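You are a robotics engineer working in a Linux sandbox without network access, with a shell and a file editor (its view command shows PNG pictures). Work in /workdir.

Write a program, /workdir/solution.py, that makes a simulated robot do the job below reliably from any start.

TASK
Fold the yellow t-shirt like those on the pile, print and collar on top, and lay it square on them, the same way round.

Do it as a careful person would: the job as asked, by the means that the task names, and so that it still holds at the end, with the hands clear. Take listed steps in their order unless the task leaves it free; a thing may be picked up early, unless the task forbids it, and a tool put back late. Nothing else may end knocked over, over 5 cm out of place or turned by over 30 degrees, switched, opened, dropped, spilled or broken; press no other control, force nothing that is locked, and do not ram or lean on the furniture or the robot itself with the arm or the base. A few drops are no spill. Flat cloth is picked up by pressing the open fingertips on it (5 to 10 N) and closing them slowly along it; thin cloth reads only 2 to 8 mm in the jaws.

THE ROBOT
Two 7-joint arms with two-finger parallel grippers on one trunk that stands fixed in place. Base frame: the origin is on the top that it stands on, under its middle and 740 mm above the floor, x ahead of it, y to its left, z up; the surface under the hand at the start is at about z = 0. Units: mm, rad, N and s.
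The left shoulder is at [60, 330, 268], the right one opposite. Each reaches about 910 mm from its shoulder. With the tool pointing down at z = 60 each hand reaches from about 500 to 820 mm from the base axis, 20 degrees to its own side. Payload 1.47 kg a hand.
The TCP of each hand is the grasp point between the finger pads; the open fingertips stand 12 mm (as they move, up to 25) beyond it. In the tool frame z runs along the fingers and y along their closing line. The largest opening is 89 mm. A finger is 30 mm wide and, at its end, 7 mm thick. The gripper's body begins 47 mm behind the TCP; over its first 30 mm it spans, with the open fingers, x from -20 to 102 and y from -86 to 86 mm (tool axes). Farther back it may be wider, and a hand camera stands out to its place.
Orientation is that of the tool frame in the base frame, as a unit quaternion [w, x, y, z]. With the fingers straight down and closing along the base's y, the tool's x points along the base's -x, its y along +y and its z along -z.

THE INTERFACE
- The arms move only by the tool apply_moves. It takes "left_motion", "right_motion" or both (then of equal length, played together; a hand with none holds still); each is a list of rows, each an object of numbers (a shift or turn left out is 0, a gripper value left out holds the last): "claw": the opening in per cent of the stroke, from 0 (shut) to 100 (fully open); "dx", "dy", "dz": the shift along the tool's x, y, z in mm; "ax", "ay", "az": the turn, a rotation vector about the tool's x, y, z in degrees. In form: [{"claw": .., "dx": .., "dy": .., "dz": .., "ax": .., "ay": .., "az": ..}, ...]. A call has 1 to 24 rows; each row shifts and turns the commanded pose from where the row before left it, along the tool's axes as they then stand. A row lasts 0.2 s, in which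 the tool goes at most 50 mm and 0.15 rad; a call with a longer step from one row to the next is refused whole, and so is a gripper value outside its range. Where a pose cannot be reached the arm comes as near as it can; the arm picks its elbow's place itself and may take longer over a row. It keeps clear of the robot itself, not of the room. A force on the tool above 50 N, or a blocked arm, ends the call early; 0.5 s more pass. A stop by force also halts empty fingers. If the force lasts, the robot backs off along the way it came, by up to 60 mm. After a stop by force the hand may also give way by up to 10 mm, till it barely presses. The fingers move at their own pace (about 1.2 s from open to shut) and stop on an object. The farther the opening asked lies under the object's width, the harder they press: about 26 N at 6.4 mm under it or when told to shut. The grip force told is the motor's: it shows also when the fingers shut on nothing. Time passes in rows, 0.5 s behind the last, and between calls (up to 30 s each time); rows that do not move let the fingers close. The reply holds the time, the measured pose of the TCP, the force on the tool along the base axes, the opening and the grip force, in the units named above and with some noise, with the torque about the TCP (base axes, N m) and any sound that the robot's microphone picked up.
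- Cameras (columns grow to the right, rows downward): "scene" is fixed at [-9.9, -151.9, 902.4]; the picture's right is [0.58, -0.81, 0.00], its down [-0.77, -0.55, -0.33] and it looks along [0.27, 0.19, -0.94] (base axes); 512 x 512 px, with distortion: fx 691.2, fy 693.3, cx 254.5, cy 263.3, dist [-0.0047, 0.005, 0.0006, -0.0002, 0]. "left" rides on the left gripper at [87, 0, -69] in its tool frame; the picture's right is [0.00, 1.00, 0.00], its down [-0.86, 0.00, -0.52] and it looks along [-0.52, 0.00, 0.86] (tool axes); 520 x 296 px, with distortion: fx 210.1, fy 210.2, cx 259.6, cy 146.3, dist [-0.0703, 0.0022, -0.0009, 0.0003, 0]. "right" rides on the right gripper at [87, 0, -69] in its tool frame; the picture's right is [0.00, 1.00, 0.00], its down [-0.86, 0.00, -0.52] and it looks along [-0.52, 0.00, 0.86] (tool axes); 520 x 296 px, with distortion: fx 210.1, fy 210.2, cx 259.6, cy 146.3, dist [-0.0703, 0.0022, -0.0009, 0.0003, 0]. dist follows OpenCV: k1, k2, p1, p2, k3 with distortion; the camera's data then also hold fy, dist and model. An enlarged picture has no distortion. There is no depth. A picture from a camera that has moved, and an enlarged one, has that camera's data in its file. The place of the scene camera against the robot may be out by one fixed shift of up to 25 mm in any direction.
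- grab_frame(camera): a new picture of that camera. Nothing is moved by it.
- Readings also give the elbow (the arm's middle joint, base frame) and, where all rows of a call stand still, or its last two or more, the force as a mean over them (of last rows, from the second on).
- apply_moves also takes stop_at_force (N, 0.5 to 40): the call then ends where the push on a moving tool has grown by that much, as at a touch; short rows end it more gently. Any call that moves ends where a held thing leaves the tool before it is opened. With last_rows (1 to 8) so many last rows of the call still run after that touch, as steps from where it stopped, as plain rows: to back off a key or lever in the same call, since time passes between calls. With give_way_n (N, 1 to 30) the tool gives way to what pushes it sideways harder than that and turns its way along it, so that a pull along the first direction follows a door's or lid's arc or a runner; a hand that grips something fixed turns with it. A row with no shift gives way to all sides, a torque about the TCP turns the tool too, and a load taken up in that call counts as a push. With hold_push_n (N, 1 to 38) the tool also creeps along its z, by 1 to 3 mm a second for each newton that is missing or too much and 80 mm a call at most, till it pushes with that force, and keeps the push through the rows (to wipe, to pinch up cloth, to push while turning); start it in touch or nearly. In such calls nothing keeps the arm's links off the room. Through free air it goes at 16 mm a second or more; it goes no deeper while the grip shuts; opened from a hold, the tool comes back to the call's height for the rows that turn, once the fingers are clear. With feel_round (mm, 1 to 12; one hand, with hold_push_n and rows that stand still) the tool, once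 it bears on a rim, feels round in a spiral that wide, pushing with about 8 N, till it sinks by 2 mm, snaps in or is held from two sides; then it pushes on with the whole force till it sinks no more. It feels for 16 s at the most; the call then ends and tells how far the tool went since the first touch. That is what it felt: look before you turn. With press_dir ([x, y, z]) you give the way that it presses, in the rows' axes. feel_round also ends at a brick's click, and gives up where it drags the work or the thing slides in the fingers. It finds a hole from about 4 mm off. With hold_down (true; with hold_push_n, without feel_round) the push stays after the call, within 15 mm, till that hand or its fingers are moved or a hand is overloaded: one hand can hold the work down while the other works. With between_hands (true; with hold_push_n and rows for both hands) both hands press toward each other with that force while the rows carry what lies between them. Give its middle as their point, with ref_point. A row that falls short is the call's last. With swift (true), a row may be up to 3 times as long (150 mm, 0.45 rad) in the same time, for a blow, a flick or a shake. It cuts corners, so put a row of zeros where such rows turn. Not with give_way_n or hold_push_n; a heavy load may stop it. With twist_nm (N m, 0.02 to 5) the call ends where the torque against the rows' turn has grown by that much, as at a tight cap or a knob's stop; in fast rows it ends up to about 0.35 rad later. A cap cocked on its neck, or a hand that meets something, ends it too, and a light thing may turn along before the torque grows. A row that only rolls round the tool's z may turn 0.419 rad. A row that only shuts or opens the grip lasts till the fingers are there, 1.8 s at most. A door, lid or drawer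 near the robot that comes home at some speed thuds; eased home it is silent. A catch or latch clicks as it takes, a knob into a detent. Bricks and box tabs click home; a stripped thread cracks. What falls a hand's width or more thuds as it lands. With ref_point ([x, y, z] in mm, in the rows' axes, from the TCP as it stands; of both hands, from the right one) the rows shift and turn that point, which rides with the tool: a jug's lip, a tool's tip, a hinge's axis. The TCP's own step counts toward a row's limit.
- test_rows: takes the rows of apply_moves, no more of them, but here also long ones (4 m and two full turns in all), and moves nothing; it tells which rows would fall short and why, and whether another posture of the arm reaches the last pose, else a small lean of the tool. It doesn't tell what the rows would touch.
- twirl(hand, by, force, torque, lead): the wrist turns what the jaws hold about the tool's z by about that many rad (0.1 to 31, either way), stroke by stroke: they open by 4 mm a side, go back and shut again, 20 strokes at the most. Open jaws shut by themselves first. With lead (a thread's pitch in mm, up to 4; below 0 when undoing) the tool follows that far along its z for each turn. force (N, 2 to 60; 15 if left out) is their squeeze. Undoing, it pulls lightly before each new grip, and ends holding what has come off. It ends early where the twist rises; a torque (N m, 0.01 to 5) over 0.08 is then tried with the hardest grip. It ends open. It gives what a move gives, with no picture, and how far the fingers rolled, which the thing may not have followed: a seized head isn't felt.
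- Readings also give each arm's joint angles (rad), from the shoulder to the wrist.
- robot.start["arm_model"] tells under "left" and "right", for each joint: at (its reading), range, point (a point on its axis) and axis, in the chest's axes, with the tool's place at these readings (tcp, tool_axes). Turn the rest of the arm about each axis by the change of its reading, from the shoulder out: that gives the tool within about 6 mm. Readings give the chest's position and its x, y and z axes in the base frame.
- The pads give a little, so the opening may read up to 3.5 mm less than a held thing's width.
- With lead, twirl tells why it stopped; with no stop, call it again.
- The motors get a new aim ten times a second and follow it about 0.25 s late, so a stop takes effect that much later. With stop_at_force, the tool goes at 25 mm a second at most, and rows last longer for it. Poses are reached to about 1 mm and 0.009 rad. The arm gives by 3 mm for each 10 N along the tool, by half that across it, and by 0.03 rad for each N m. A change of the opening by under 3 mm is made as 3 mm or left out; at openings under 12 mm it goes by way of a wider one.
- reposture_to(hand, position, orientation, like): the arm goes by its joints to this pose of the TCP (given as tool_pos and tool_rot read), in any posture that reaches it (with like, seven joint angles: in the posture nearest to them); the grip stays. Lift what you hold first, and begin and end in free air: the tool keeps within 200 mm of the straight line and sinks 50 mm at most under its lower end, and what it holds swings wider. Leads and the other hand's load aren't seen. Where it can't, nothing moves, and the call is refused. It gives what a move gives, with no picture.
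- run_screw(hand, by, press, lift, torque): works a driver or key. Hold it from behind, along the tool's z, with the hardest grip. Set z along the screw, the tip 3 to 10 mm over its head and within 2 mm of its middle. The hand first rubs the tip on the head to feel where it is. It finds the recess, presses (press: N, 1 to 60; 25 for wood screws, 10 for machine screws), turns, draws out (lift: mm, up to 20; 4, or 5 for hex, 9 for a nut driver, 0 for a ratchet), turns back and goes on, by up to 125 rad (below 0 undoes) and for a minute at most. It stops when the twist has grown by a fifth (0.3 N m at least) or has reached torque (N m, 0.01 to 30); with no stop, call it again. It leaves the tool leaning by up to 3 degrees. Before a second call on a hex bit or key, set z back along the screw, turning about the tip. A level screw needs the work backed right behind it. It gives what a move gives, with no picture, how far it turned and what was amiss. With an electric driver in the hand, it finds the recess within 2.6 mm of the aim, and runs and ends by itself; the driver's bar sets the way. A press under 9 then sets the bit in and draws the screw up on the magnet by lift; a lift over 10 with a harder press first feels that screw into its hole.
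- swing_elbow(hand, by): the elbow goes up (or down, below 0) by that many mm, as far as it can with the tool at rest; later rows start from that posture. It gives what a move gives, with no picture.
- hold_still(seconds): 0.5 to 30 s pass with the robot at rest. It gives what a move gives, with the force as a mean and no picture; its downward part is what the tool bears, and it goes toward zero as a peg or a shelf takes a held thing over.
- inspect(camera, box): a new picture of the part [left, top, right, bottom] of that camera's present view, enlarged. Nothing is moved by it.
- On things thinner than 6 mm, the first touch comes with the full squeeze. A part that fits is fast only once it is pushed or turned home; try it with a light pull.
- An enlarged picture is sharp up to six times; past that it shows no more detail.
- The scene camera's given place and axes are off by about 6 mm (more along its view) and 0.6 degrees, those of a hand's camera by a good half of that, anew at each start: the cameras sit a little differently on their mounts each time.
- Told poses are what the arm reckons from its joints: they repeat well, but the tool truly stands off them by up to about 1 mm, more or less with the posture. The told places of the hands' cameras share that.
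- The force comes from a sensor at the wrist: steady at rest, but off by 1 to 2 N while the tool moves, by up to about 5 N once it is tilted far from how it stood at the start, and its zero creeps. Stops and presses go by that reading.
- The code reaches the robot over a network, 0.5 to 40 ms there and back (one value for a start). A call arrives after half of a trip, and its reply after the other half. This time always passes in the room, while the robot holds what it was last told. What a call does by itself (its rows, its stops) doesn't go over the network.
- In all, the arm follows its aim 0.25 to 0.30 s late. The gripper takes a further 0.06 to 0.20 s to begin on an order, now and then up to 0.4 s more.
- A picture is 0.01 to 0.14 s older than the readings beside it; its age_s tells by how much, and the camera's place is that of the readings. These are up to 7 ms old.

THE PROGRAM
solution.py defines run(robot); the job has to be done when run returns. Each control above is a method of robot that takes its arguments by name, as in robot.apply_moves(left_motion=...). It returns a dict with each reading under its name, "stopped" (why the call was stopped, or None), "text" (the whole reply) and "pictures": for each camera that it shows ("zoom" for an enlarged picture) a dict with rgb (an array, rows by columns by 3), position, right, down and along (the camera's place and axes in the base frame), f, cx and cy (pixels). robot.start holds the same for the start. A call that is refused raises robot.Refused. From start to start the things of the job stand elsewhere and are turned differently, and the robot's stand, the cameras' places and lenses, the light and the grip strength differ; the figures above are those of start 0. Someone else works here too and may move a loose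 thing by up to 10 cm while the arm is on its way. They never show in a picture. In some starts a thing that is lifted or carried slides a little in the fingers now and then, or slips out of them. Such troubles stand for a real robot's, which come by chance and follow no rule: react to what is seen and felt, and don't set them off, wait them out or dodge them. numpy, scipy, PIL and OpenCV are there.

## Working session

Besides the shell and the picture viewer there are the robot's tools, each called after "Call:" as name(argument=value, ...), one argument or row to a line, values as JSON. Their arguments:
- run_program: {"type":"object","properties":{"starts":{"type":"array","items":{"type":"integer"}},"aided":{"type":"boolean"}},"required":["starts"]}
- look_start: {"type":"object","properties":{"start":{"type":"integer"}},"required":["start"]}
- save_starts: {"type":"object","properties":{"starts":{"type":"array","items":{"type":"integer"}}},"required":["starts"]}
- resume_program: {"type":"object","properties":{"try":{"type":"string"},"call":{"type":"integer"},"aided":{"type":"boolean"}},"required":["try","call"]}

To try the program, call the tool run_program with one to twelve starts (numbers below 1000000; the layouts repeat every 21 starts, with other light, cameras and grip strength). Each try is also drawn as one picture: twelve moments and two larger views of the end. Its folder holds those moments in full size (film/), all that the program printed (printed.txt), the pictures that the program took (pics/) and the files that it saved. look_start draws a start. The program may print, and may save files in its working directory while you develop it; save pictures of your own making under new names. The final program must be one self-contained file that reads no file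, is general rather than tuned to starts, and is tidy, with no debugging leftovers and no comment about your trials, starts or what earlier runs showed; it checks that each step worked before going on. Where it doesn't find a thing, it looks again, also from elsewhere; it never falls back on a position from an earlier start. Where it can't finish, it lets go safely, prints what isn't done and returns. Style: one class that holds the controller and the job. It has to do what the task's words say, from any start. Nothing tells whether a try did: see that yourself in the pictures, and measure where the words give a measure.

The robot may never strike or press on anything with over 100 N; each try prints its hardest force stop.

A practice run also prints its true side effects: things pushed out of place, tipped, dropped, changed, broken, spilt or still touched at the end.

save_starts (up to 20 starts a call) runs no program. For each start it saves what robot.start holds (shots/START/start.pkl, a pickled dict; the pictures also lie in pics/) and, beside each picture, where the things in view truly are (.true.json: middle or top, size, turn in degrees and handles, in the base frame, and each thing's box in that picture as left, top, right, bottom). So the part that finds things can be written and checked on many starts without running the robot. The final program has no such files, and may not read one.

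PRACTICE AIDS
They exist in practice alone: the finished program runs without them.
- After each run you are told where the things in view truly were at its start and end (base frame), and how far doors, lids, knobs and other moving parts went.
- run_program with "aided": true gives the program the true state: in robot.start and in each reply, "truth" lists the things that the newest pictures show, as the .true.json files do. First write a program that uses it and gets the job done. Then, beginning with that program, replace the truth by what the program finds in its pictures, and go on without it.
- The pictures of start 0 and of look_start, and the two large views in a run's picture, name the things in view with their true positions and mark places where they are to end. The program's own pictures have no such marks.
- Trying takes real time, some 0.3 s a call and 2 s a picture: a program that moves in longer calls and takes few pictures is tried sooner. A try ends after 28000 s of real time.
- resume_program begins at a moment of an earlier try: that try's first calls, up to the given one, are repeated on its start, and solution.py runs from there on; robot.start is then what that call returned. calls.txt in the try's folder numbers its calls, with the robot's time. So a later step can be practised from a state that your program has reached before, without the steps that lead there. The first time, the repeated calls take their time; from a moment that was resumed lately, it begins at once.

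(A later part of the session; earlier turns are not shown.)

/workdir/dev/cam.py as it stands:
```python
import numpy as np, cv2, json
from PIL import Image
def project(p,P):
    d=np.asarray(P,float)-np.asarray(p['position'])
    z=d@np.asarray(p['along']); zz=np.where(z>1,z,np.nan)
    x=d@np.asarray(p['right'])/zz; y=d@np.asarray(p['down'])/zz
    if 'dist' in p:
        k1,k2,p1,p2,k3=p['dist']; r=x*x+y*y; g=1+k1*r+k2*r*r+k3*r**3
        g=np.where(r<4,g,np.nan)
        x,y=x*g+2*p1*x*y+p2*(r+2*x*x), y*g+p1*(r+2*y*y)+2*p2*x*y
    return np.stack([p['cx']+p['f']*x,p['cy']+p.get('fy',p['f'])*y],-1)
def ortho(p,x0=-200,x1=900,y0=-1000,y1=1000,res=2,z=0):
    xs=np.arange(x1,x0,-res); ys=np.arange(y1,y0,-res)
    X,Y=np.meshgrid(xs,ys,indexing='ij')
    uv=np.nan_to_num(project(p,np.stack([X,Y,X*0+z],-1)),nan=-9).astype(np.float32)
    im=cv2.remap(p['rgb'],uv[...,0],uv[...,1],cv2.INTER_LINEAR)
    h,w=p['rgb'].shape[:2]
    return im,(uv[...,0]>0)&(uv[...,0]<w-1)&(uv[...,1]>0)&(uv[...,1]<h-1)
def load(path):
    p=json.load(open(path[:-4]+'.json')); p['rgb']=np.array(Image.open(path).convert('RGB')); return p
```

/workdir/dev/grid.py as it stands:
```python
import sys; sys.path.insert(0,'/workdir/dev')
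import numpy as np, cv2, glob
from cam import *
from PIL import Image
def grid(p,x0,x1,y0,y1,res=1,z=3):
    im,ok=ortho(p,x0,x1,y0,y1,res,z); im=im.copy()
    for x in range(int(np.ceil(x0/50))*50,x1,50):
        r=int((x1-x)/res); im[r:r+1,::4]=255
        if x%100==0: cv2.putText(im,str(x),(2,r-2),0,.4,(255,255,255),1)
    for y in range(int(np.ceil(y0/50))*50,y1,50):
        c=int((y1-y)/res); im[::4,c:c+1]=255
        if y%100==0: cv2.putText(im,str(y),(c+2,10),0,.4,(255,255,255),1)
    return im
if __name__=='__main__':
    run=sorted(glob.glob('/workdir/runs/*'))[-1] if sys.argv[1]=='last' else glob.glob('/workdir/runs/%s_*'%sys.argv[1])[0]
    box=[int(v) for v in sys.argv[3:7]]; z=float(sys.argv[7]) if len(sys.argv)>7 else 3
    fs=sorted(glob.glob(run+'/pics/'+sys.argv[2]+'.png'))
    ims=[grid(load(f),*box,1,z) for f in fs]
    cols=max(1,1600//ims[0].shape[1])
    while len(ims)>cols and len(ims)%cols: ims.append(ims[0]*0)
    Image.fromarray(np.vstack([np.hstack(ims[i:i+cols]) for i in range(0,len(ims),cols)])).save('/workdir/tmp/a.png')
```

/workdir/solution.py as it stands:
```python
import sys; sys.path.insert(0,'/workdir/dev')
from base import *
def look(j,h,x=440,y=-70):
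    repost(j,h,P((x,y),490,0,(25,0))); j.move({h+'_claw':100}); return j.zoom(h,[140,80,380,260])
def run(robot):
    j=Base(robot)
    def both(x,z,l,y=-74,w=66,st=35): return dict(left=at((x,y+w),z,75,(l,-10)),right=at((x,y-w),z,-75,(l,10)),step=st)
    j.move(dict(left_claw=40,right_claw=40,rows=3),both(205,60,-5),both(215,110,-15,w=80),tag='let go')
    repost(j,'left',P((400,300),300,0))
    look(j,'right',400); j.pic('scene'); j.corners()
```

View /workdir/start0/pics/000_scene.png

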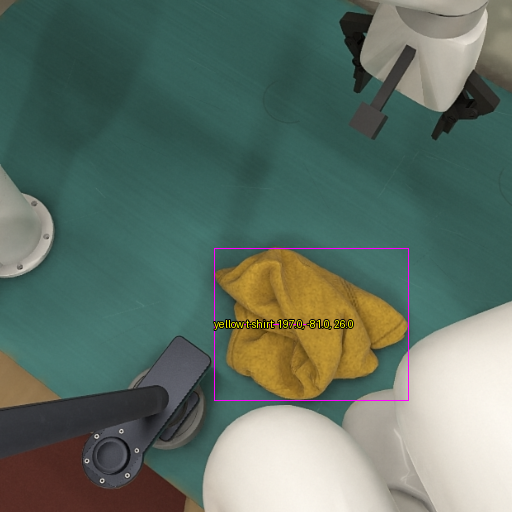

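```bash
cd /workdir; for r in 007 008 009 010 011 017 022 023; do echo "=== $r"; cat runs/${r}_start4/solution.py | tail -n +3 | cut -c1-260; cut -c1-250 runs/${r}_start4/printed.txt | head -12; done; ls runs/*/pics | head -120
```

```text
=== 007
def run(robot):
    j=Base(robot)
    j.move(dict(left=P((450,200),450,0,(20,0)),right=P((450,-200),450,0,(20,0))))
    j.pic('left');j.pic('right')
    c=j.corners(); print(c[3],j.now['left_elbow'],j.now['right_elbow'],arm_state('left',j.aim['left']))
    d=c[3,:2]-A(*j.true()['centre'][:2]); d/=norm(d); g=c[3,:2]-d*20
    yaw=wrap(heading(d)+60,180)-60
    j.move(dict(left=P(g,60,yaw),left_claw=45))
    j.pic('left')
    j.move(dict(left=P(g,34,yaw)))
    j.move(dict(left=P(g,15,yaw),step=5),stop_at_force=4)
    j.move(dict(left_claw=0),hold_push_n=7)
    j.pic('left')
    top=reach('left',(380,0),680); print(top,arm_state('left',top))
    j.move(dict(left=P(g,200,yaw)),dict(left=top,right=P((380,-480),350,90,(0,70))))
    j.corners()
    print(j.now['left_elbow'],j.now['right_elbow'])
    j.pic('right');j.pic('left');j.pic('scene');j.corners()
    j.now=robot.hold_still(seconds=1);j.log()
    j.pic('right');j.corners()
[6s t=5.2]  l:[449, 200, 451, 0, 20, 0] F[0.0, 0.1, -0.2] o88.8 r:[450, -200, 450, 0, 20, 0] F[-0.1, -0.3, 0.0] o88.8
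 TRUE H1 H2 S1 S2 [[288, -4, 1], [331, -55, 1], [358, -87, 5], [229, 54, 1]] neck [326, -121, 1] open 0.24
[229.  54.   1.] [-16.9, 341.0, 554.9] [-1.9, -377.0, 554.8] (468.6748040908444, np.float64(-29.178548969900206))
[25s t=8.7]  l:[245, 41, 60, -38, 0, 0] F[0.0, 0.4, 0.3] o39.9 r:[449, -200, 450, 0, 20, 0] F[-0.1, -0.2, 0.0] o88.8
[43s t=10.3]  l:[245, 41, 34, -38, 0, 0] F[0.2, 0.4, 1.1] o39.9 r:[449, -200, 450, 0, 20, 0] F[-0.2, 0.0, 0.0] o88.8
[56s t=11.5]  l:[245, 40, 30, -38, 0, 0] F[-0.4, 0.0, 2.3] o39.9 r:[449, -200, 450, 0, 20, 0] F[-0.3, -0.3, 0.0] o88.8
[77s t=13.2]  l:[246, 40, 31, -38, 0, 0] F[0.3, 0.7, 5.8] o7.2 r:[449, -200, 450, 0, 20, 0] F[-0.3, -0.2, -0.1] o88.8
[380.           0.         680.         -45.881404    25.0612501
 -25.84441416] (621.0291068260681, np.float64(52.74162651977387))
[122s t=17.6]  l:[380, -1, 678, -46, 25, -26] F[0.0, 0.0, -0.4] o6.9 r:[379, -481, 350, 90, 0, 70] F[0.4, -1.1, -0.2] o88.8
 TRUE H1 H2 S1 S2 [[289, -5, 1], [331, -55, 1], [358, -87, 6], [226, 56, 2]] neck [322, -117, 2] open 0.24
[78.1, 305.0, 563.9] [-22.2, -601.1, 359.8]
=== 008
def run(robot):
    j=Base(robot)
    j.move(dict(right=P((440,-380),400,90,(0,105)),right_claw=100))
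    j.pic('right'); c=j.corners(); print(j.now['right_elbow'],j.now['right_joint angles'])
    low=c[np.argmin(c[:,2])]
    j.move(dict(right=P(low[:2]+A(0,-120),low[2]+12,90,(0,90))))
    j.pic('right')
    j.move(dict(right=P(low[:2]+A(0,5),low[2]+12,90,(0,90))))
    j.pic('right')
    j.move(dict(right_claw=0))
    j.pic('right')
    j.move(dict(left_claw=100,rows=3),dict(left=P((420,380),450,-90,(0,-100)),right=P((400,-20),720,90,(10,70))))
    j.pic('left'); c=j.corners(); print(j.now['right_elbow'],j.now['left_elbow'])
    j.pic('right')
[18s t=20.7]  l:[380, -1, 677, -46, 25, -26] F[-0.2, 0.4, -0.7] o6.9 r:[440, -380, 401, 90, 0, 105] F[0.2, -1.8, 0.2] o88.8
 TRUE H1 H2 S1 S2 [[392, 3, 462], [452, -19, 368], [445, -55, 359], [379, 2, 639]] neck [390, -100, 513] open 0.12
[16.1, -624.0, 287.9] [1.248, -1.529, -1.421, 2.124, 0.361, 1.316, -1.527]
[37s t=22.3]  l:[380, -1, 677, -46, 25, -26] F[0.0, 0.4, -0.5] o6.9 r:[444, -175, 372, 90, 0, 90] F[0.4, -1.6, -0.4] o88.8
[52s t=23.5]  l:[380, -1, 677, -46, 25, -26] F[-0.3, 0.3, -0.7] o6.9 r:[444, -50, 373, 90, 0, 90] F[0.7, -1.2, 0.0] o88.8
[86s t=26.3]  l:[380, -1, 677, -46, 25, -26] F[-0.2, 0.2, -0.6] o6.9 r:[444, -50, 373, 90, 0, 90] F[0.5, -1.3, 0.1] o2.7
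[134s t=31.4]  l:[422, 380, 450, -90, 0, -100] F[-0.4, 0.5, -0.1] o88.8 r:[398, -22, 722, 90, 10, 71] F[0.2, -1.0, -0.5] o2.7
 TRUE H1 H2 S1 S2 [[433, 14, 280], [433, -27, 427], [400, -22, 715], [334, -20, 307]] neck [331, -79, 546] open 0.1
[96.9, -447.0, 539.0] [4.8, 556.9, 451.9]
=== 009
def run(robot):
    j=Base(robot)
    j.pic('left'); c=j.corners(); low=c[3]
    j.move(dict(left=P(low[:2]+A(0,120),low[2]+10,-90,(0,-90))),dict(left=P(low[:2]+A(0,0),low[2]+10,-90,(0,-90))))
    j.pic('left')
    j.move(dict(left_claw=0))
    j.pic('left')
    j.move(dict(left=P((330,90),450,-90,(0,-60)),right=P((330,-270),450,90,(0,60))))
    j.move(dict(left=P((330,120),450,-90,(0,-60)),right=P((330,-300),450,90,(0,60)),step=10))
    j.pic('left'); j.pic('right'); j.pic('scene'); j.corners()
    j.move(dict(left=P((190,120),370,-90,(0,-50)),right=P((190,-300),370,90,(0,50))),
       dict(left=P((200,120),300,-90,(0,-50)),right=P((200,-300),300,90,(0,50))),
       dict(left=P((480,120),40,-90,(0,-40)),right=P((480,-300),40,90,(0,40)),step=35))
    j.pic('left'); j.pic('right'); j.pic('scene'); j.corners()
    j.move(dict(left_claw=50,right_claw=50,rows=4),dict(left=P((480,170),110,-90,(0,-40)),right=P((480,-350),110,90,(0,40))),
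        dict(left=P((450,300),350,-30,(0,0)),right=P((440,-90),480,0,(25,0)),right_claw=100))
    j.pic('right'); j.zoom('right',[140,80,380,240]);j.pic('scene'); j.corners()
 TRUE H1 H2 S1 S2 [[433, 15, 280], [432, -27, 427], [400, -22, 714], [334, -20, 307]] neck [331, -78, 545] open 0.1
[21s t=34.9]  l:[334, -19, 318, -90, 0, -90] F[0.1, 0.7, 0.2] o88.8 r:[398, -21, 722, 90, 10, 71] F[0.5, -1.2, -0.7] o2.7
[61s t=41.4]  l:[333, -20, 316, -90, 0, -90] F[-0.4, 1.0, 0.3] o2.7 r:[398, -22, 722, 90, 10, 70] F[0.4, -1.0, -0.8] o2.7
[81s t=43.6]  l:[329, 90, 450, -90, 0, -60] F[-0.4, 0.5, -0.4] o2.7 r:[330, -271, 451, 90, 0, 60] F[0.2, -0.7, 0.0] o2.7
[90s t=44.8]  l:[329, 120, 450, -90, 0, -60] F[0.2, -0.3, -0.3] o2.7 r:[330, -301, 452, 90, 0, 60] F[0.0, -0.2, -0.1] o2.7
 TRUE H1 H2 S1 S2 [[325, 90, 186], [327, -204, 168], [330, -302, 444], [328, 110, 432]] neck [293, -97, 398] open 0.16
[109s t=46.9]  l:[238, 116, 388, -90, -2, -53] F[1.7, 0.6, -1.4] o2.7 r:[240, -301, 400, 90, 1, 53] F[0.2, -0.4, -0.5] o2.7
      ['the left upper arm leant on something, up to 433 N', 'hardest press of base, trunk or arm so far: 434 N', 'stops so far: 1', 'stopped in row 5 (left hand): the arm was blocked (upper arm on something outside); the commanded pose is now the me
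 TRUE H1 H2 S1 S2 [[288, 83, 124], [267, -208, 107], [240, -303, 393], [240, 110, 376]] neck [209, -97, 332] open 0.19
[163s t=53.3]  l:[450, 300, 351, -30, 0, 0] F[-0.1, 0.4, 0.1] o44.1 r:[440, -89, 481, 0, 25, 0] F[0.1, 0.0, 0.1] o88.8
      ['the left upper arm leant on something, up to 18 N', 'hardest press of base, trunk or arm so far: 434 N', 'stops so far: 1']
 TRUE H1 H2 S1 S2 [[250, -246, 9], [160, -449, 2], [139, -157, 17], [212, -152, 4]] neck [134, -317, 11] open 0.29
=== 010
def run(robot):
    j=Base(robot)
    def both(x,z,l,w=218): return dict(left=P((x,-90+w),z,-90,(l[0],-l[1])),right=P((x,-90-w),z,90,(l[0],l[1])))
    j.move(both(330,420,(-35,15)))
    j.move(both(200,360,(-42,10)),both(205,270,(-42,10)),dict(both(460,40,(-40,10)),step=35))
    j.pic('left'); j.pic('right'); j.corners()
    j.move(dict(left_claw=50,right_claw=50,rows=4),both(500,110,(-40,10),240),
        dict(left=P((450,300),350,-30,(0,0)),right=P((440,-90),480,0,(25,0)),right_claw=100))
    j.pic('right'); j.zoom('right',[140,80,380,240]);j.pic('scene'); j.corners()
    j.move(dict(left=P((420,250),400,-90,(0,-25)),right=P((450,-330),420,60,(15,15)),right_claw=0))
    j.pic('right');j.pic('left')
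    rng=np.random.default_rng(0)
    for k in range(30):
        leg={}
        for h,sg in (('left',1),('right',-1)):
            while True:
                xy=(rng.uniform(250,600),sg*rng.uniform(170,550)); l=rng.uniform(-45,45,2)
                p=P(xy,rng.uniform(200,600),j.radial(h,xy)+rng.uniform(-110,110),l)
                st=[arm_state(h,j.aim[h]+(p-j.aim[h])*t) for t in (.25,.5,.75,1)]
                if all(250<a<620 and b>-40 for a,b in st): break
            leg[h]=p
        j.move(leg)
 TRUE H1 H2 S1 S2 [[190, 106, 2], [159, -211, 8], [458, -314, 35], [449, 134, 25]] neck [374, -97, 8] open 0.7
 TRUE H1 H2 S1 S2 [[190, 106, 2], [159, -211, 8], [466, -321, 2], [459, 140, 1]] neck [375, -96, 7] open 0.72
=== 011
def run(robot):
    j=Base(robot)
    j.move(dict(left=P((260,90),250,-90),right=P((260,-195),250,90)))
    j.pinch(dict(left=P((202,82),0,-95),right=P((176,-190),0,85)),claw=50)
    j.pic('left'); j.pic('right')
    def both(x,z,l,w=136): return dict(left=P((x,-70+w),z,-90,(l[0],-l[1])),right=P((x,-70-w),z,90,(l[0],l[1])))
    j.move(dict(left=j.up('left',60),right=j.up('right',60)),both(330,470,(-15,10)))
    j.pic('left'); j.pic('right'); j.pic('scene'); j.corners()
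    j.move(both(150,440,(-35,5)),both(150,400,(-35,5)),dict(both(540,35,(-35,5)),step=35))
    j.pic('left'); j.pic('right'); j.corners()
    j.move(dict(left_claw=50,right_claw=50,rows=4),both(580,110,(-30,5)),
        dict(left=P((450,300),350,-30,(0,0)),right=P((440,-70),490,0,(25,0)),right_claw=100))
    j.pic('right'); j.zoom('right',[140,80,380,260]);j.pic('scene'); j.corners()
GUARD to pinch right 52.45688755716863 -0.028547883952171116
GUARD pinch right 122.77972687129466 0.008004626435421436
GUARD  right 104.00148093361551 0.014757558030832563
 TRUE H1 H2 S1 S2 [[324, 86, 447], [322, -220, 450], [341, -252, 110], [342, 101, 114]] neck [323, -72, 43] open 0.15
 TRUE H1 H2 S1 S2 [[527, 90, 17], [528, -221, 20], [195, -214, 23], [202, 102, 16]] neck [134, -71, 2] open 0.83
 TRUE H1 H2 S1 S2 [[534, 93, 10], [544, -218, 14], [195, -214, 23], [202, 102, 16]] neck [134, -71, 2] open 0.85
=== 017
def look(j,h,x=440,y=-70):
    j.move({h:P((x,y),490,0,(25,0)),h+'_claw':100}); j.zoom(h,[140,80,380,260])
def run(robot):
    j=Base(robot)
    repost(j,'right',P((330,-170),250,-50,(0,0)))
    j.move(dict(left=P((330,40),250,50)))
    j.pinch(dict(left=P((166,-4),0,60,(-8,-8)),right=P((166,-156),0,-60,(-8,8))),claw=50,via=70,over=14)
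    def both(x,z,l,y=-80,w=78,st=35): return dict(left=at((x,y+w),z,60,(l,-8)),right=at((x,y-w),z,-60,(l,8)),step=st)
    j.move(both(200,90,-10),both(330,300,-10),both(440,440,0),tag='lift'); j.pic('left'); j.pic('right'); j.pic('scene'); j.corners()
    j.move(both(450,405,0,st=25),both(380,345,-5,st=25),both(250,210,-10,st=25),tag='lay'); j.pic('scene'); j.pic('left'); j.corners()
    j.move(both(270,195,-15,st=25),both(370,140,-25,st=25),both(445,40,-35,st=25),tag='lay')
    j.move(dict(left_claw=40,right_claw=40,rows=3),both(470,75,-35),both(450,200,0,w=120),dict(left=P((400,300),300,0),right=P((400,-150),300,0)),tag='let go')
    look(j,'right'); j.pic('scene'); j.corners()
GUARD to pinch right -86.98912357597925 -0.021655856474300794
GUARD pinch right 72.62604843252788 -0.0013319911649967153
GUARD lift right 59.39538302544272 0.04611093573615577
 TRUE H1 H2 S1 S2 [[508, -11, 37], [488, -156, 43], [500, -115, 337], [507, -2, 306]] neck [415, -72, 440] open 0.1
 TRUE H1 H2 S1 S2 [[494, 8, 22], [450, -194, 22], [312, -119, 106], [319, -21, 78]] neck [224, -70, 212] open 0.34
 TRUE H1 H2 S1 S2 [[494, 6, 10], [451, -187, 17], [389, -108, 16], [341, -18, 9]] neck [469, -64, 7] open 0.31
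=== 022
def look(j,h,x=440,y=-70):
    repost(j,h,P((x,y),490,0,(25,0))); j.move({h+'_claw':100}); return j.zoom(h,[140,80,380,260])
def fold(j,jobs,claw=40,lean=20,zb=24):
    for h,(a,b) in jobs.items(): repost(j,h,P(a,110,0))
    j.pinch({h:P(a,0,0) for h,(a,b) in jobs.items()},claw=claw,via=50,over=9)
    def leg(t,hh,dz,l,e=0,**k):
        o={}
        for h,(a,b) in jobs.items():
            a=A(*a); d=A(*b)-a; L=norm(d); u=d/L
            o[h]=at(a+d*t+u*e,L*hh+dz,0,-u*lean*l)
        return dict(o,step=25,**k)
    j.move(leg(.12,.28,5,.2),leg(.5,.48,8,.6),leg(.87,.22,zb*.6,1),leg(1,0,zb,1),tag='fold')
    j.move(dict(left_claw=35,right_claw=35,rows=3),leg(1,0,zb+35,1,8),leg(1,0,120,0),tag='let go')
def run(robot):
    j=Base(robot)
    fold(j,dict(right=((458,100),(458,-42)),left=((143,84),(143,-13))))
    j.pic('scene')
    fold(j,dict(right=((462,-237),(462,-89)),left=((136,-187),(136,-96))))
    repost(j,'left',P((400,300),300,0))
    p=look(j,'right'); j.corners()
 TRUE H1 H2 S1 S2 [[121, -23, 20], [120, -80, 20], [453, -120, 9], [406, -46, 28]] neck [539, -75, 3] open 0.47
=== 023
def look(j,h,x=440,y=-70):
    repost(j,h,P((x,y),490,0,(25,0))); j.move({h+'_claw':100}); return j.zoom(h,[140,80,380,260])
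def run(robot):
    j=Base(robot)
    repost(j,'right',P((518,-150),110,-70,(0,10)))
    repost(j,'left',P((518,0),110,70,(0,-10)))
    j.pinch(dict(left=P((516,-10),0,75,(-3,-10)),right=P((516,-138),0,-75,(-3,10))),claw=45,via=50,over=9)
    def both(x,z,l,y=-74,w=66,st=35): return dict(left=at((x,y+w),z,75,(l,-10)),right=at((x,y-w),z,-75,(l,10)),step=st)
    j.move(both(495,80,-5),both(380,300,-10),both(260,440,-20),tag='lift'); j.pic('left'); j.pic('right'); j.pic('scene'); j.corners('hang')
    j.move(both(250,400,-20),both(430,235,-10),tag='v1'); j.pic('left'); j.pic('right'); j.pic('scene'); j.corners('v1')
    j.move(both(540,110,-10),tag='v3'); j.pic('left'); j.pic('right'); j.pic('scene'); j.corners('v3')
    j.move(both(400,330,-10),both(240,440,-20),tag='lift'); j.pic('scene'); j.corners('hang')
    j.move(both(230,400,-20,st=20),both(330,360,-15,st=45),both(440,235,-10,st=45),tag='v2'); j.pic('left'); j.pic('right'); j.pic('scene'); j.corners('v2')
    j.move(both(340,185,-5),both(250,100,0),both(212,25,0,st=25),tag='fold')
    j.move(dict(left_claw=40,right_claw=40,rows=3),both(205,60,0),both(250,160,0,w=110),tag='let go')
    repost(j,'left',P((400,300),300,0))
    look(j,'right'); j.pic('scene'); j.corners()
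hang TRUE H1 H2 S1 S2 [[180, -58, 67], [207, -65, 57], [249, -162, 339], [191, -27, 343]] neck [276, -78, 426] open 0.11
v1 TRUE H1 H2 S1 S2 [[205, -48, 10], [220, -76, 11], [416, -161, 131], [354, -22, 139]] neck [446, -78, 224] open 0.26
v3 TRUE H1 H2 S1 S2 [[207, -44, 13], [221, -75, 11], [495, -166, 12], [445, -29, 35]] neck [556, -77, 99] open 0.38
hang TRUE H1 H2 S1 S2 [[173, -49, 61], [202, -58, 54], [240, -162, 338], [175, -17, 342]] neck [256, -78, 425] open 0.09
v2 TRUE H1 H2 S1 S2 [[216, -50, 18], [220, -63, 14], [437, -164, 129], [369, -17, 136]] neck [456, -78, 223] open 0.27
GUARD fold right -76.9957627137014 0.026924966433325537
GUARD let go right -125.18329537600266 0.017057132277018106
Traceback (most recent call last):
runs/002_start1/pics:
000_left.json
000_left.png
000_right.json
000_right.png
000_scene.json
000_scene.png

runs/004_start0/pics:
000_left.json
000_left.png
000_right.json
000_right.png
000_scene.json
000_scene.png
002_left.json
002_left.png
003_right.json
003_right.png
004_scene.json
004_scene.png
005_zoom.json
005_zoom.png
006_zoom.json
006_zoom.png
007_zoom.json
007_zoom.png

runs/005_start4/pics:
000_left.json
000_left.png
000_right.json
000_right.png
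000_scene.json
000_scene.png
003_left.json
003_left.png
004_right.json
004_right.png
005_zoom.json
005_zoom.png
006_zoom.json
006_zoom.png
008_right.json
008_right.png
012_right.json
012_right.png
015_left.json
015_left.png
016_scene.json
016_scene.png
017_right.json
017_right.png

runs/006_start0/pics:
000_left.json
000_left.png
000_right.json
000_right.png
000_scene.json
000_scene.png
003_left.json
003_left.png
004_right.json
004_right.png
010_right.json
010_right.png
014_right.json
014_right.png
019_right.json
019_right.png
023_right.json
023_right.png
028_right.json
028_right.png

runs/006_start1/pics:
000_left.json
000_left.png
000_right.json
000_right.png
000_scene.json
000_scene.png
003_left.json
003_left.png
004_right.json
004_right.png
010_right.json
010_right.png
015_right.json
015_right.png
019_right.json
019_right.png
024_right.json
024_right.png
029_right.json
029_right.png

runs/006_start10/pics:
000_left.json
000_left.png
000_right.json
000_right.png
000_scene.json
000_scene.png
003_left.json
003_left.png
004_right.json
004_right.png
010_left.json
010_left.png
015_left.json
015_left.png
019_left.json
019_left.png
024_left.json
024_left.png
029_left.json
029_left.png
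```

```bash
cd /workdir; cat > dev/multi.py <<'E'
import sys; sys.path.insert(0,'/workdir/dev')
from grid import *
box=[int(v) for v in sys.argv[1].split(',')]
ims=[]
for f in sys.argv[2:]:
    for g in sorted(glob.glob('/workdir/runs/'+f+'.png')):
        im=grid(load(g),*box,1,3); cv2.putText(im,g.split('/')[-3][:3]+'/'+g.split('/')[-1][:3],(30,30),0,.6,(255,255,255),1); ims.append(im)
cols=max(1,1700//ims[0].shape[1])
while len(ims)>cols and len(ims)%cols: ims.append(ims[0]*0)
Image.fromarray(np.vstack([np.hstack(ims[i:i+cols]) for i in range(0,len(ims),cols)])).save('/workdir/tmp/a.png')
E
python3 dev/multi.py 60,620,-340,200 '010*/pics/*zoom' '011*/pics/*zoom' '020*/pics/*zoom' '022*/pics/*zoom' '017*/pics/*zoom'; ls runs/0{10,11,20,22,17}*/pics/*zoom.png
```

```text
runs/010_start4/pics/052_zoom.png
runs/011_start4/pics/070_zoom.png
runs/017_start4/pics/113_zoom.png
runs/017_start4/pics/130_zoom.png
runs/020_start4/pics/113_zoom.png
runs/022_start4/pics/116_zoom.png
runs/022_start4/pics/135_zoom.png
```

View /workdir/tmp/a.png

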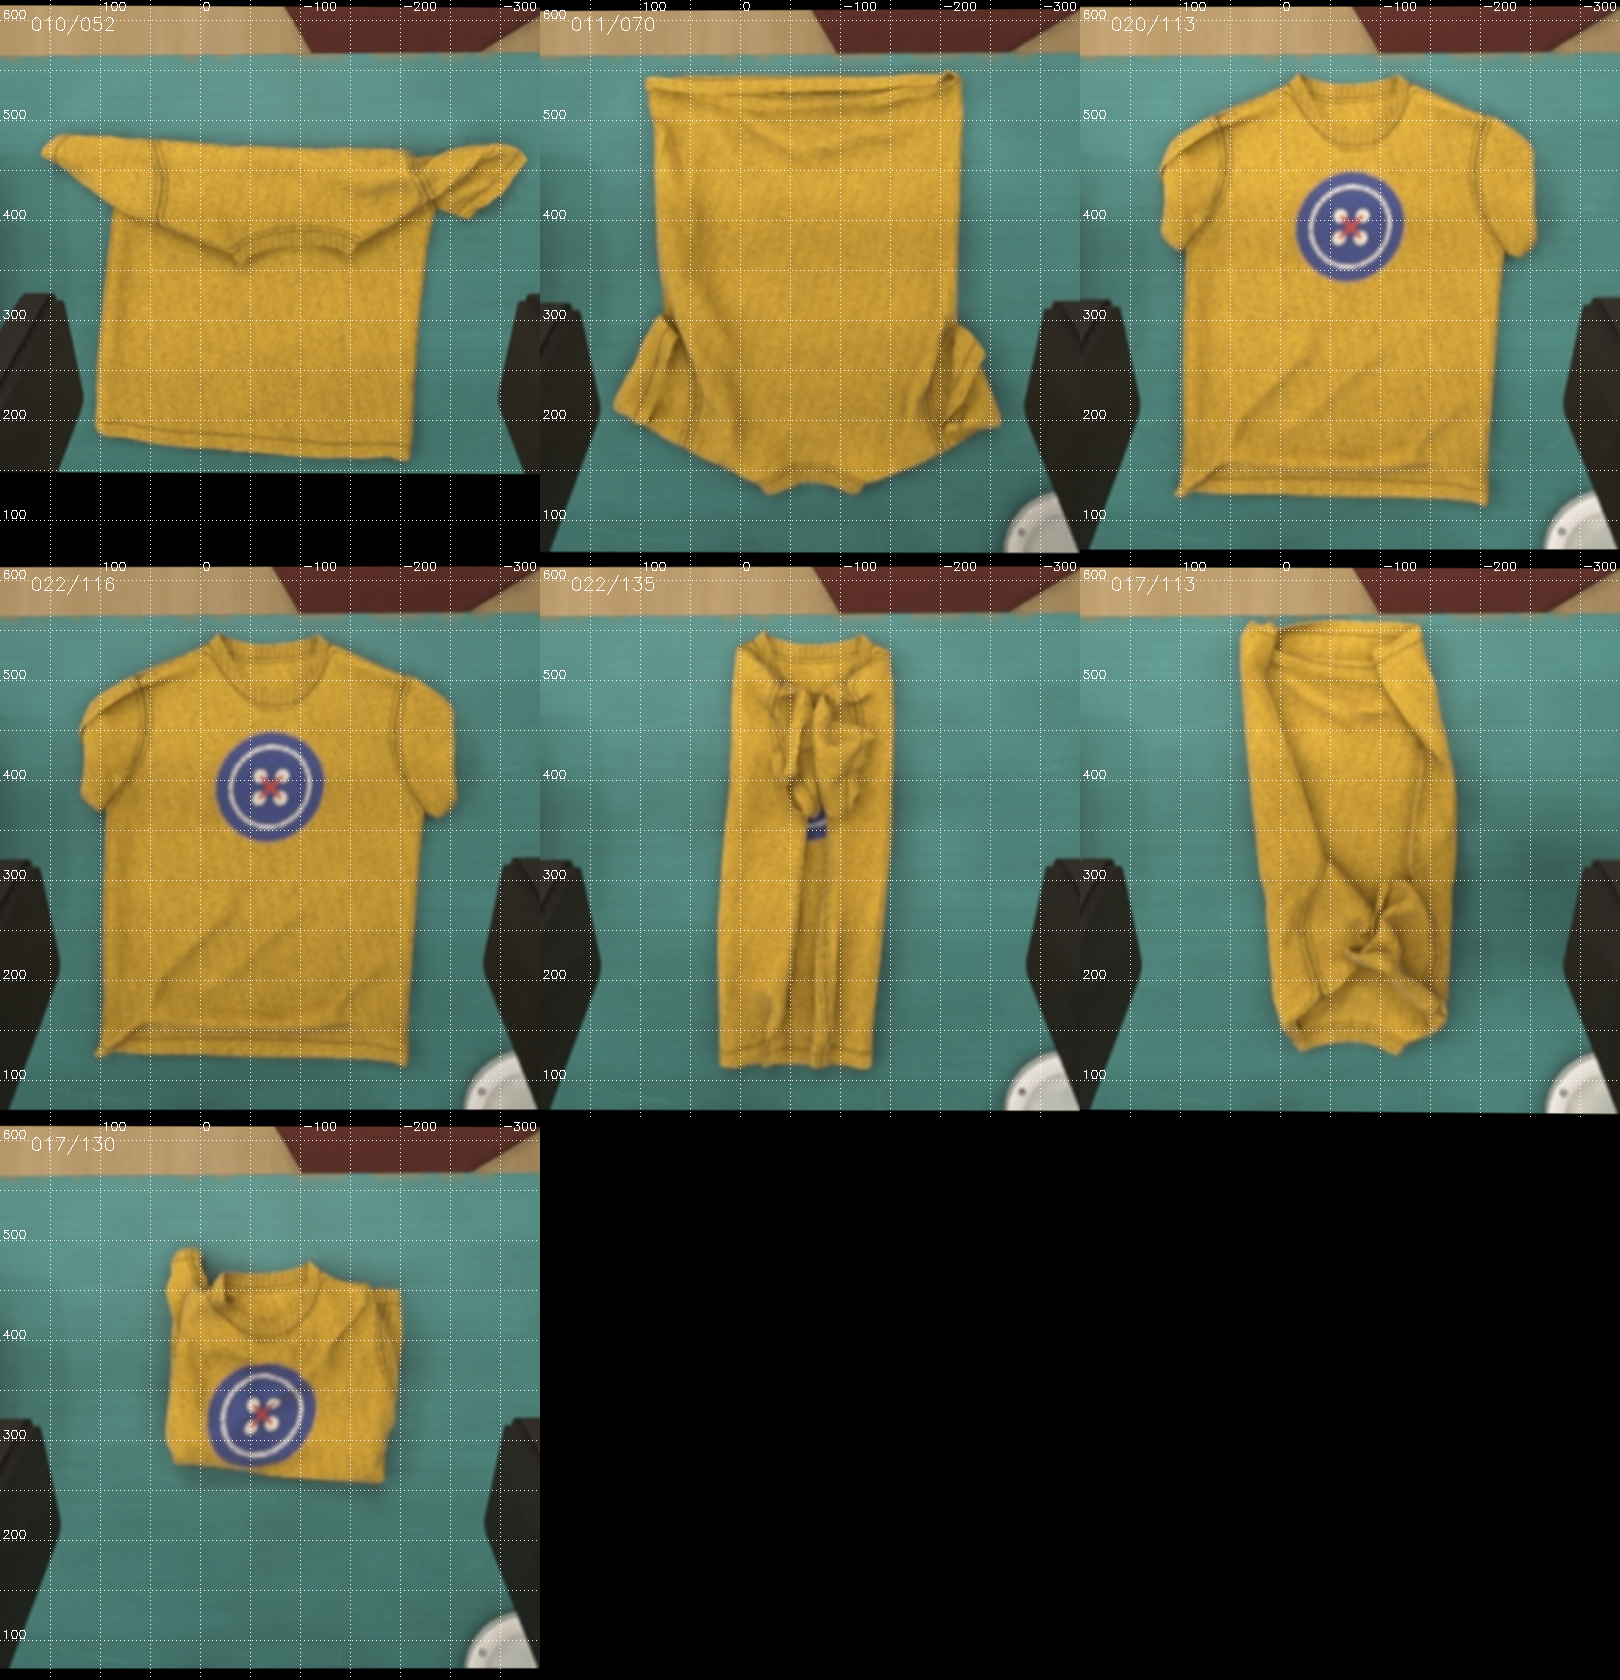

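```bash
cd /workdir; cat > /tmp/v.py <<'E'
import sys; sys.path.insert(0,'/workdir/dev')
from grid import *
ims=[]
for r in sorted(glob.glob('/workdir/runs/006_*'),key=lambda s:int(s.split('start')[-1])):
    a=load(r+'/pics/003_left.png'); b=load(r+'/pics/004_right.png')
    ia,oa=ortho(a,-100,750,-900,1000,3.5,30); ib,ob=ortho(b,-100,750,-900,1000,3.5,30)
    im=ib.copy(); h=int(1000/3.5); im[:,:h]=ia[:,:h]
    cv2.putText(im,r.split('start')[-1],(5,20),0,.6,(255,255,255),2); ims.append(im)
Image.fromarray(np.vstack([np.hstack(ims[i:i+3]) for i in range(0,12,3)])).save('/workdir/tmp/a.png')
E
python3 /tmp/v.py; cat runs/006_start0/solution.py | head -50
```

```text
import sys; sys.path.insert(0,'/workdir/dev')
from base import *
def run(robot):
    j=Base(robot); print(time.time(),j.aim)
    j.move(dict(left=P((380,220),520,0,(31,0)),right=P((380,-220),520,0,(31,0))))
    print(j.now['text'])
    j.pic('left');j.pic('right')
    c=j.true()['centre']; h='right' if c[1]>-100 else 'left'
    spot=(300,-330) if h=='right' else (400,330)
    j.move({h:P(spot,40,0)})
    for claw in (100,75,50,30,0):
        j.move({h:P(spot,32,0),h+'_claw':claw},{'rows':4})
        j.move({h:P(spot,0,0),'step':3},stop_at_force=5)
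        r=robot.hold_still(seconds=.5); print('CAL',claw,r[h+'_tool_pos'],r[h+'_wrist_force'],r[h+'_opening'])
        j.pic(h)
    j.move({h:P(spot,200,0)})
    h='right' if c[1]<100 else 'left'
    j.move({h:P(c,100,0),h+'_claw':60})
    j.move({h:P(c,40,0)},{h+'_claw':0},{h:P(c,300,0)})
    print(time.time())
```

View /workdir/tmp/a.png

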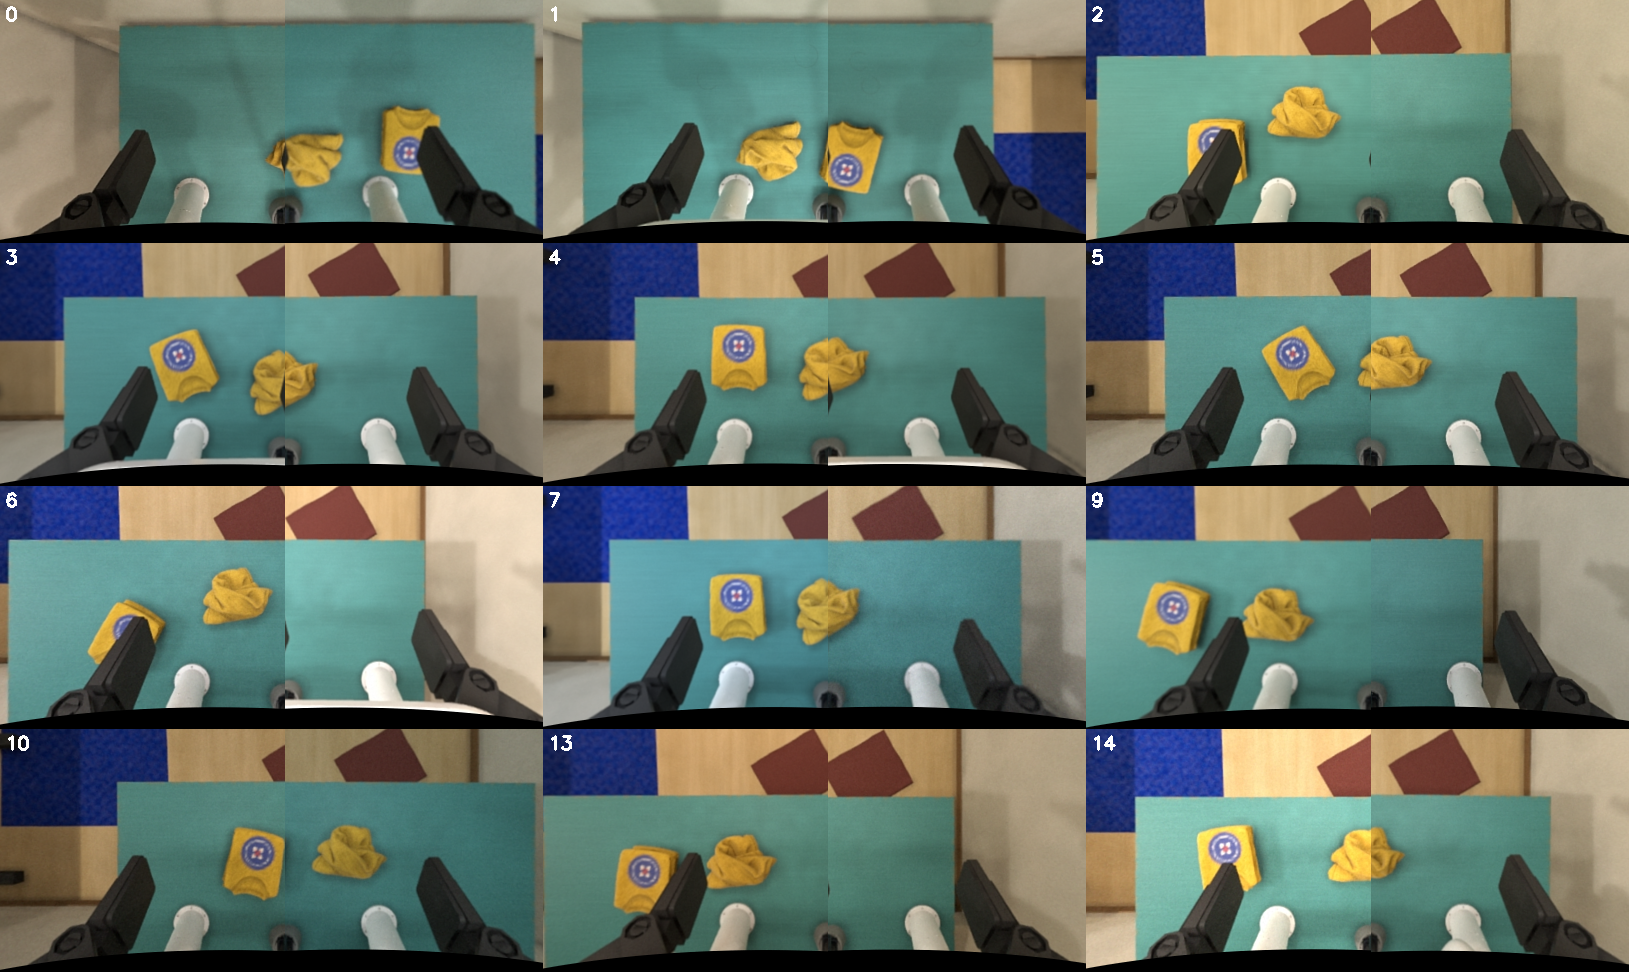

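```bash
cd /workdir; which gcc cc g++ clang tcc; for r in 014 015 016 018; do echo "=== $r"; cat runs/${r}_start4/solution.py | tail -n +5 | cut -c1-260; cut -c1-200 runs/${r}_start4/printed.txt | head -8; done;  python3 dev/multi.py 60,620,-300,200 '013*/pics/*zoom' '014*/pics/*zoom' '015*/pics/*zoom' '016*/pics/*zoom' '018*/pics/*zoom' '024*/pics/*zoom'
```

```text
=== 014
def run(robot):
    j=Base(robot)
    repost(j,'right',P((450,-150),250,-60,(0,0)))
    j.move(dict(left=P((450,60),250,60)))
    j.pinch(dict(left=P((533,20),0,70,(8,-5)),right=P((533,-124),0,-70,(8,5))),claw=50,via=60,over=6)
    def both(x,z,l,y=-55,w=73): return dict(left=at((x,y+w),z,70,(l,-5)),right=at((x,y-w),z,-70,(l,5)),step=30)
    j.move(both(510,80,8),both(440,160,8,-58),both(330,175,5,-64),both(230,100,0,-70),both(165,35,0,-73),tag='fold'); j.pic('left'); j.pic('scene')
    j.move(dict(left_claw=40,right_claw=40,rows=3),both(155,70,0,-73),both(250,200,0,-73,120),dict(left=P((400,300),300,0),right=P((400,-150),300,0)),tag='let go')
    look(j,'right'); j.corners()
GUARD fold right -71.55743542321753 -0.03605312306389363
GUARD let go right 63.024188833001475 0.0015640416573732274
 TRUE H1 H2 S1 S2 [[113, -31, 6], [156, -142, 35], [219, -65, 21], [227, -97, 9]] neck [142, -66, 2] open 0.26
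=== 015
    h='left'
    repost(j,'right',P((400,-330),250,40,(10,10)))
    j.move(dict(right=P((420,-230),200,-70,(0,75)),left=P((310,-72),150,-90)))
    j.pinch(dict(left=P((312,-72),12,-90)),claw=55,via=50,over=8)
    j.move({h:at((290,-72),100,-90),'step':30},{h:at((260,-50),330,-90),'step':35},tag='lift'); j.pic('right'); j.pic('scene')
    j.move({h:at((300,150),330,0,(-10,0))},{h:at((270,310),310,90,(-30,0))},dict(rows=3),tag='carry');  j.pic('right'); j.pic('scene'); j.corners()
    j.move({h:at((255,310),275,90,(-30,0)),'step':25},{h:at((340,310),215,90,(-35,0)),'step':25},{h:at((410,310),145,90,(-40,0)),'step':25},{h:at((450,310),88,90,(-45,0)),'step':20},tag='lay'); j.pic('right')
    j.move({h+'_claw':40,'rows':3},{h:at((475,310),120,90,(-40,0))},{h:at((450,310),250,60,(0,0))},{h:P((420,310),420,0,(25,0)),h+'_claw':100},tag='let go')
    j.zoom(h,[140,80,380,260]); j.pic('right'); j.pic('scene'); j.corners()
 TRUE H1 H2 S1 S2 [[334, 302, 103], [289, 383, 100], [244, 377, 67], [279, 326, 166]] neck [258, 314, 92] open 0.12
 TRUE H1 H2 S1 S2 [[323, 303, 64], [282, 402, 64], [218, 374, 49], [294, 313, 78]] neck [265, 329, 66] open 0.28
=== 016
def run(robot):
    j=Base(robot)
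    repost(j,'right',P((330,-170),250,-50,(0,0)))
    j.move(dict(left=P((330,40),250,50)))
    j.pinch(dict(left=P((166,-4),0,60,(-8,-8)),right=P((166,-156),0,-60,(-8,8))),claw=50,via=70,over=14)
    def both(x,z,l,y=-80,w=78,st=35): return dict(left=at((x,y+w),z,60,(l,-8)),right=at((x,y-w),z,-60,(l,8)),step=st)
    j.move(both(200,90,-10),both(330,300,-10),both(440,440,0),tag='lift'); j.pic('left'); j.pic('right'); j.pic('scene'); j.corners()
    j.move(both(450,405,0,st=25),both(380,345,-5,st=25),both(250,210,-10,st=25),tag='lay'); j.pic('scene'); j.pic('left'); j.corners()
    j.move(both(270,195,-15,st=25),both(370,140,-25,st=25),both(445,40,-35,st=25),tag='lay')
    j.move(dict(left_claw=40,right_claw=40,rows=3),both(470,75,-35),both(450,200,0,w=120),dict(left=P((400,300),300,0),right=P((400,-150),300,0)),tag='let go')
    look(j,'right'); j.pic('scene'); j.corners()
GUARD to pinch right -189.71853994224307 0.05902964780085007
Traceback (most recent call last):
  File "solution.py", line 9, in run
    j.pinch(dict(left=P((166,-4),0,60,(-8,-8)),right=P((166,-156),0,-60,(-8,8))),claw=50,via=70,over=14)
=== 018
def run(robot):
    j=Base(robot)
    repost(j,'right',P((480,-150),200,-60,(0,0)),-.3)
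    repost(j,'left',P((480,60),200,60),-.3)
    j.pinch(dict(left=P((533,20),0,60,(0,-5)),right=P((533,-124),0,-60,(0,5))),claw=50,via=60,over=10)
    def both(x,z,l,y=-80,w=76,st=30): return dict(left=at((x,y+w),z,60,(l,-5)),right=at((x,y-w),z,-60,(l,5)),step=st)
    j.move(both(510,80,0,-53,73),both(440,155,0,-58),both(330,165,0,-66),both(235,100,-5,-74),both(172,30,-8),tag='fold'); j.pic('left'); j.pic('right')
    j.move(dict(left_claw=60,right_claw=60,rows=4),both(160,12,-8),tag='open'); j.pic('left'); j.pic('right')
    j.move(dict(left_claw=60,right_claw=60,rows=2),dict(left_claw=0,right_claw=0),hold_push_n=8,tag='pinch'); j.pic('left'); j.pic('right')
    j.move(both(185,80,-8),both(290,250,0,w=80),both(300,280,0,w=80),tag='lift'); j.pic('left'); j.pic('right'); j.pic('scene'); j.corners()
    j.move(both(290,200,0,w=80,st=25),both(370,150,10,w=80,st=25),both(440,85,20,w=80,st=25),both(480,25,30,w=80,st=20),tag='lay'); j.pic('left'); j.pic('right')
    j.move(dict(left_claw=40,right_claw=40,rows=3),both(495,60,30,w=85),both(450,200,0,w=120),dict(left=P((400,300),300,0),right=P((400,-150),300,0)),tag='let go')
    look(j,'right'); j.pic('scene'); j.corners()
GUARD fold right -33.153416070749614 0.024624221200204577
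GUARD open right -13.717364590682209 -0.01221745410812547
GUARD pinch right 70.51224247171766 0.002945298296839205
GUARD lift right 41.706700857378934 0.03417837315567773
 TRUE H1 H2 S1 S2 [[261, -45, 269], [299, -154, 275], [225, -50, 15], [250, -73, 11]] neck [165, -33, 2] open 0.21
 TRUE H1 H2 S1 S2 [[449, -36, 37], [509, -153, 16], [245, -45, 22], [256, -74, 8]] neck [171, -26, 2] open 0.49which: no gcc in (/usr/local/sbin:/usr/local/bin:/usr/sbin:/usr/bin:/sbin:/bin)
which: no cc in (/usr/local/sbin:/usr/local/bin:/usr/sbin:/usr/bin:/sbin:/bin)
which: no g++ in (/usr/local/sbin:/usr/local/bin:/usr/sbin:/usr/bin:/sbin:/bin)
which: no clang in (/usr/local/sbin:/usr/local/bin:/usr/sbin:/usr/bin:/sbin:/bin)
which: no tcc in (/usr/local/sbin:/usr/local/bin:/usr/sbin:/usr/bin:/sbin:/bin)
```

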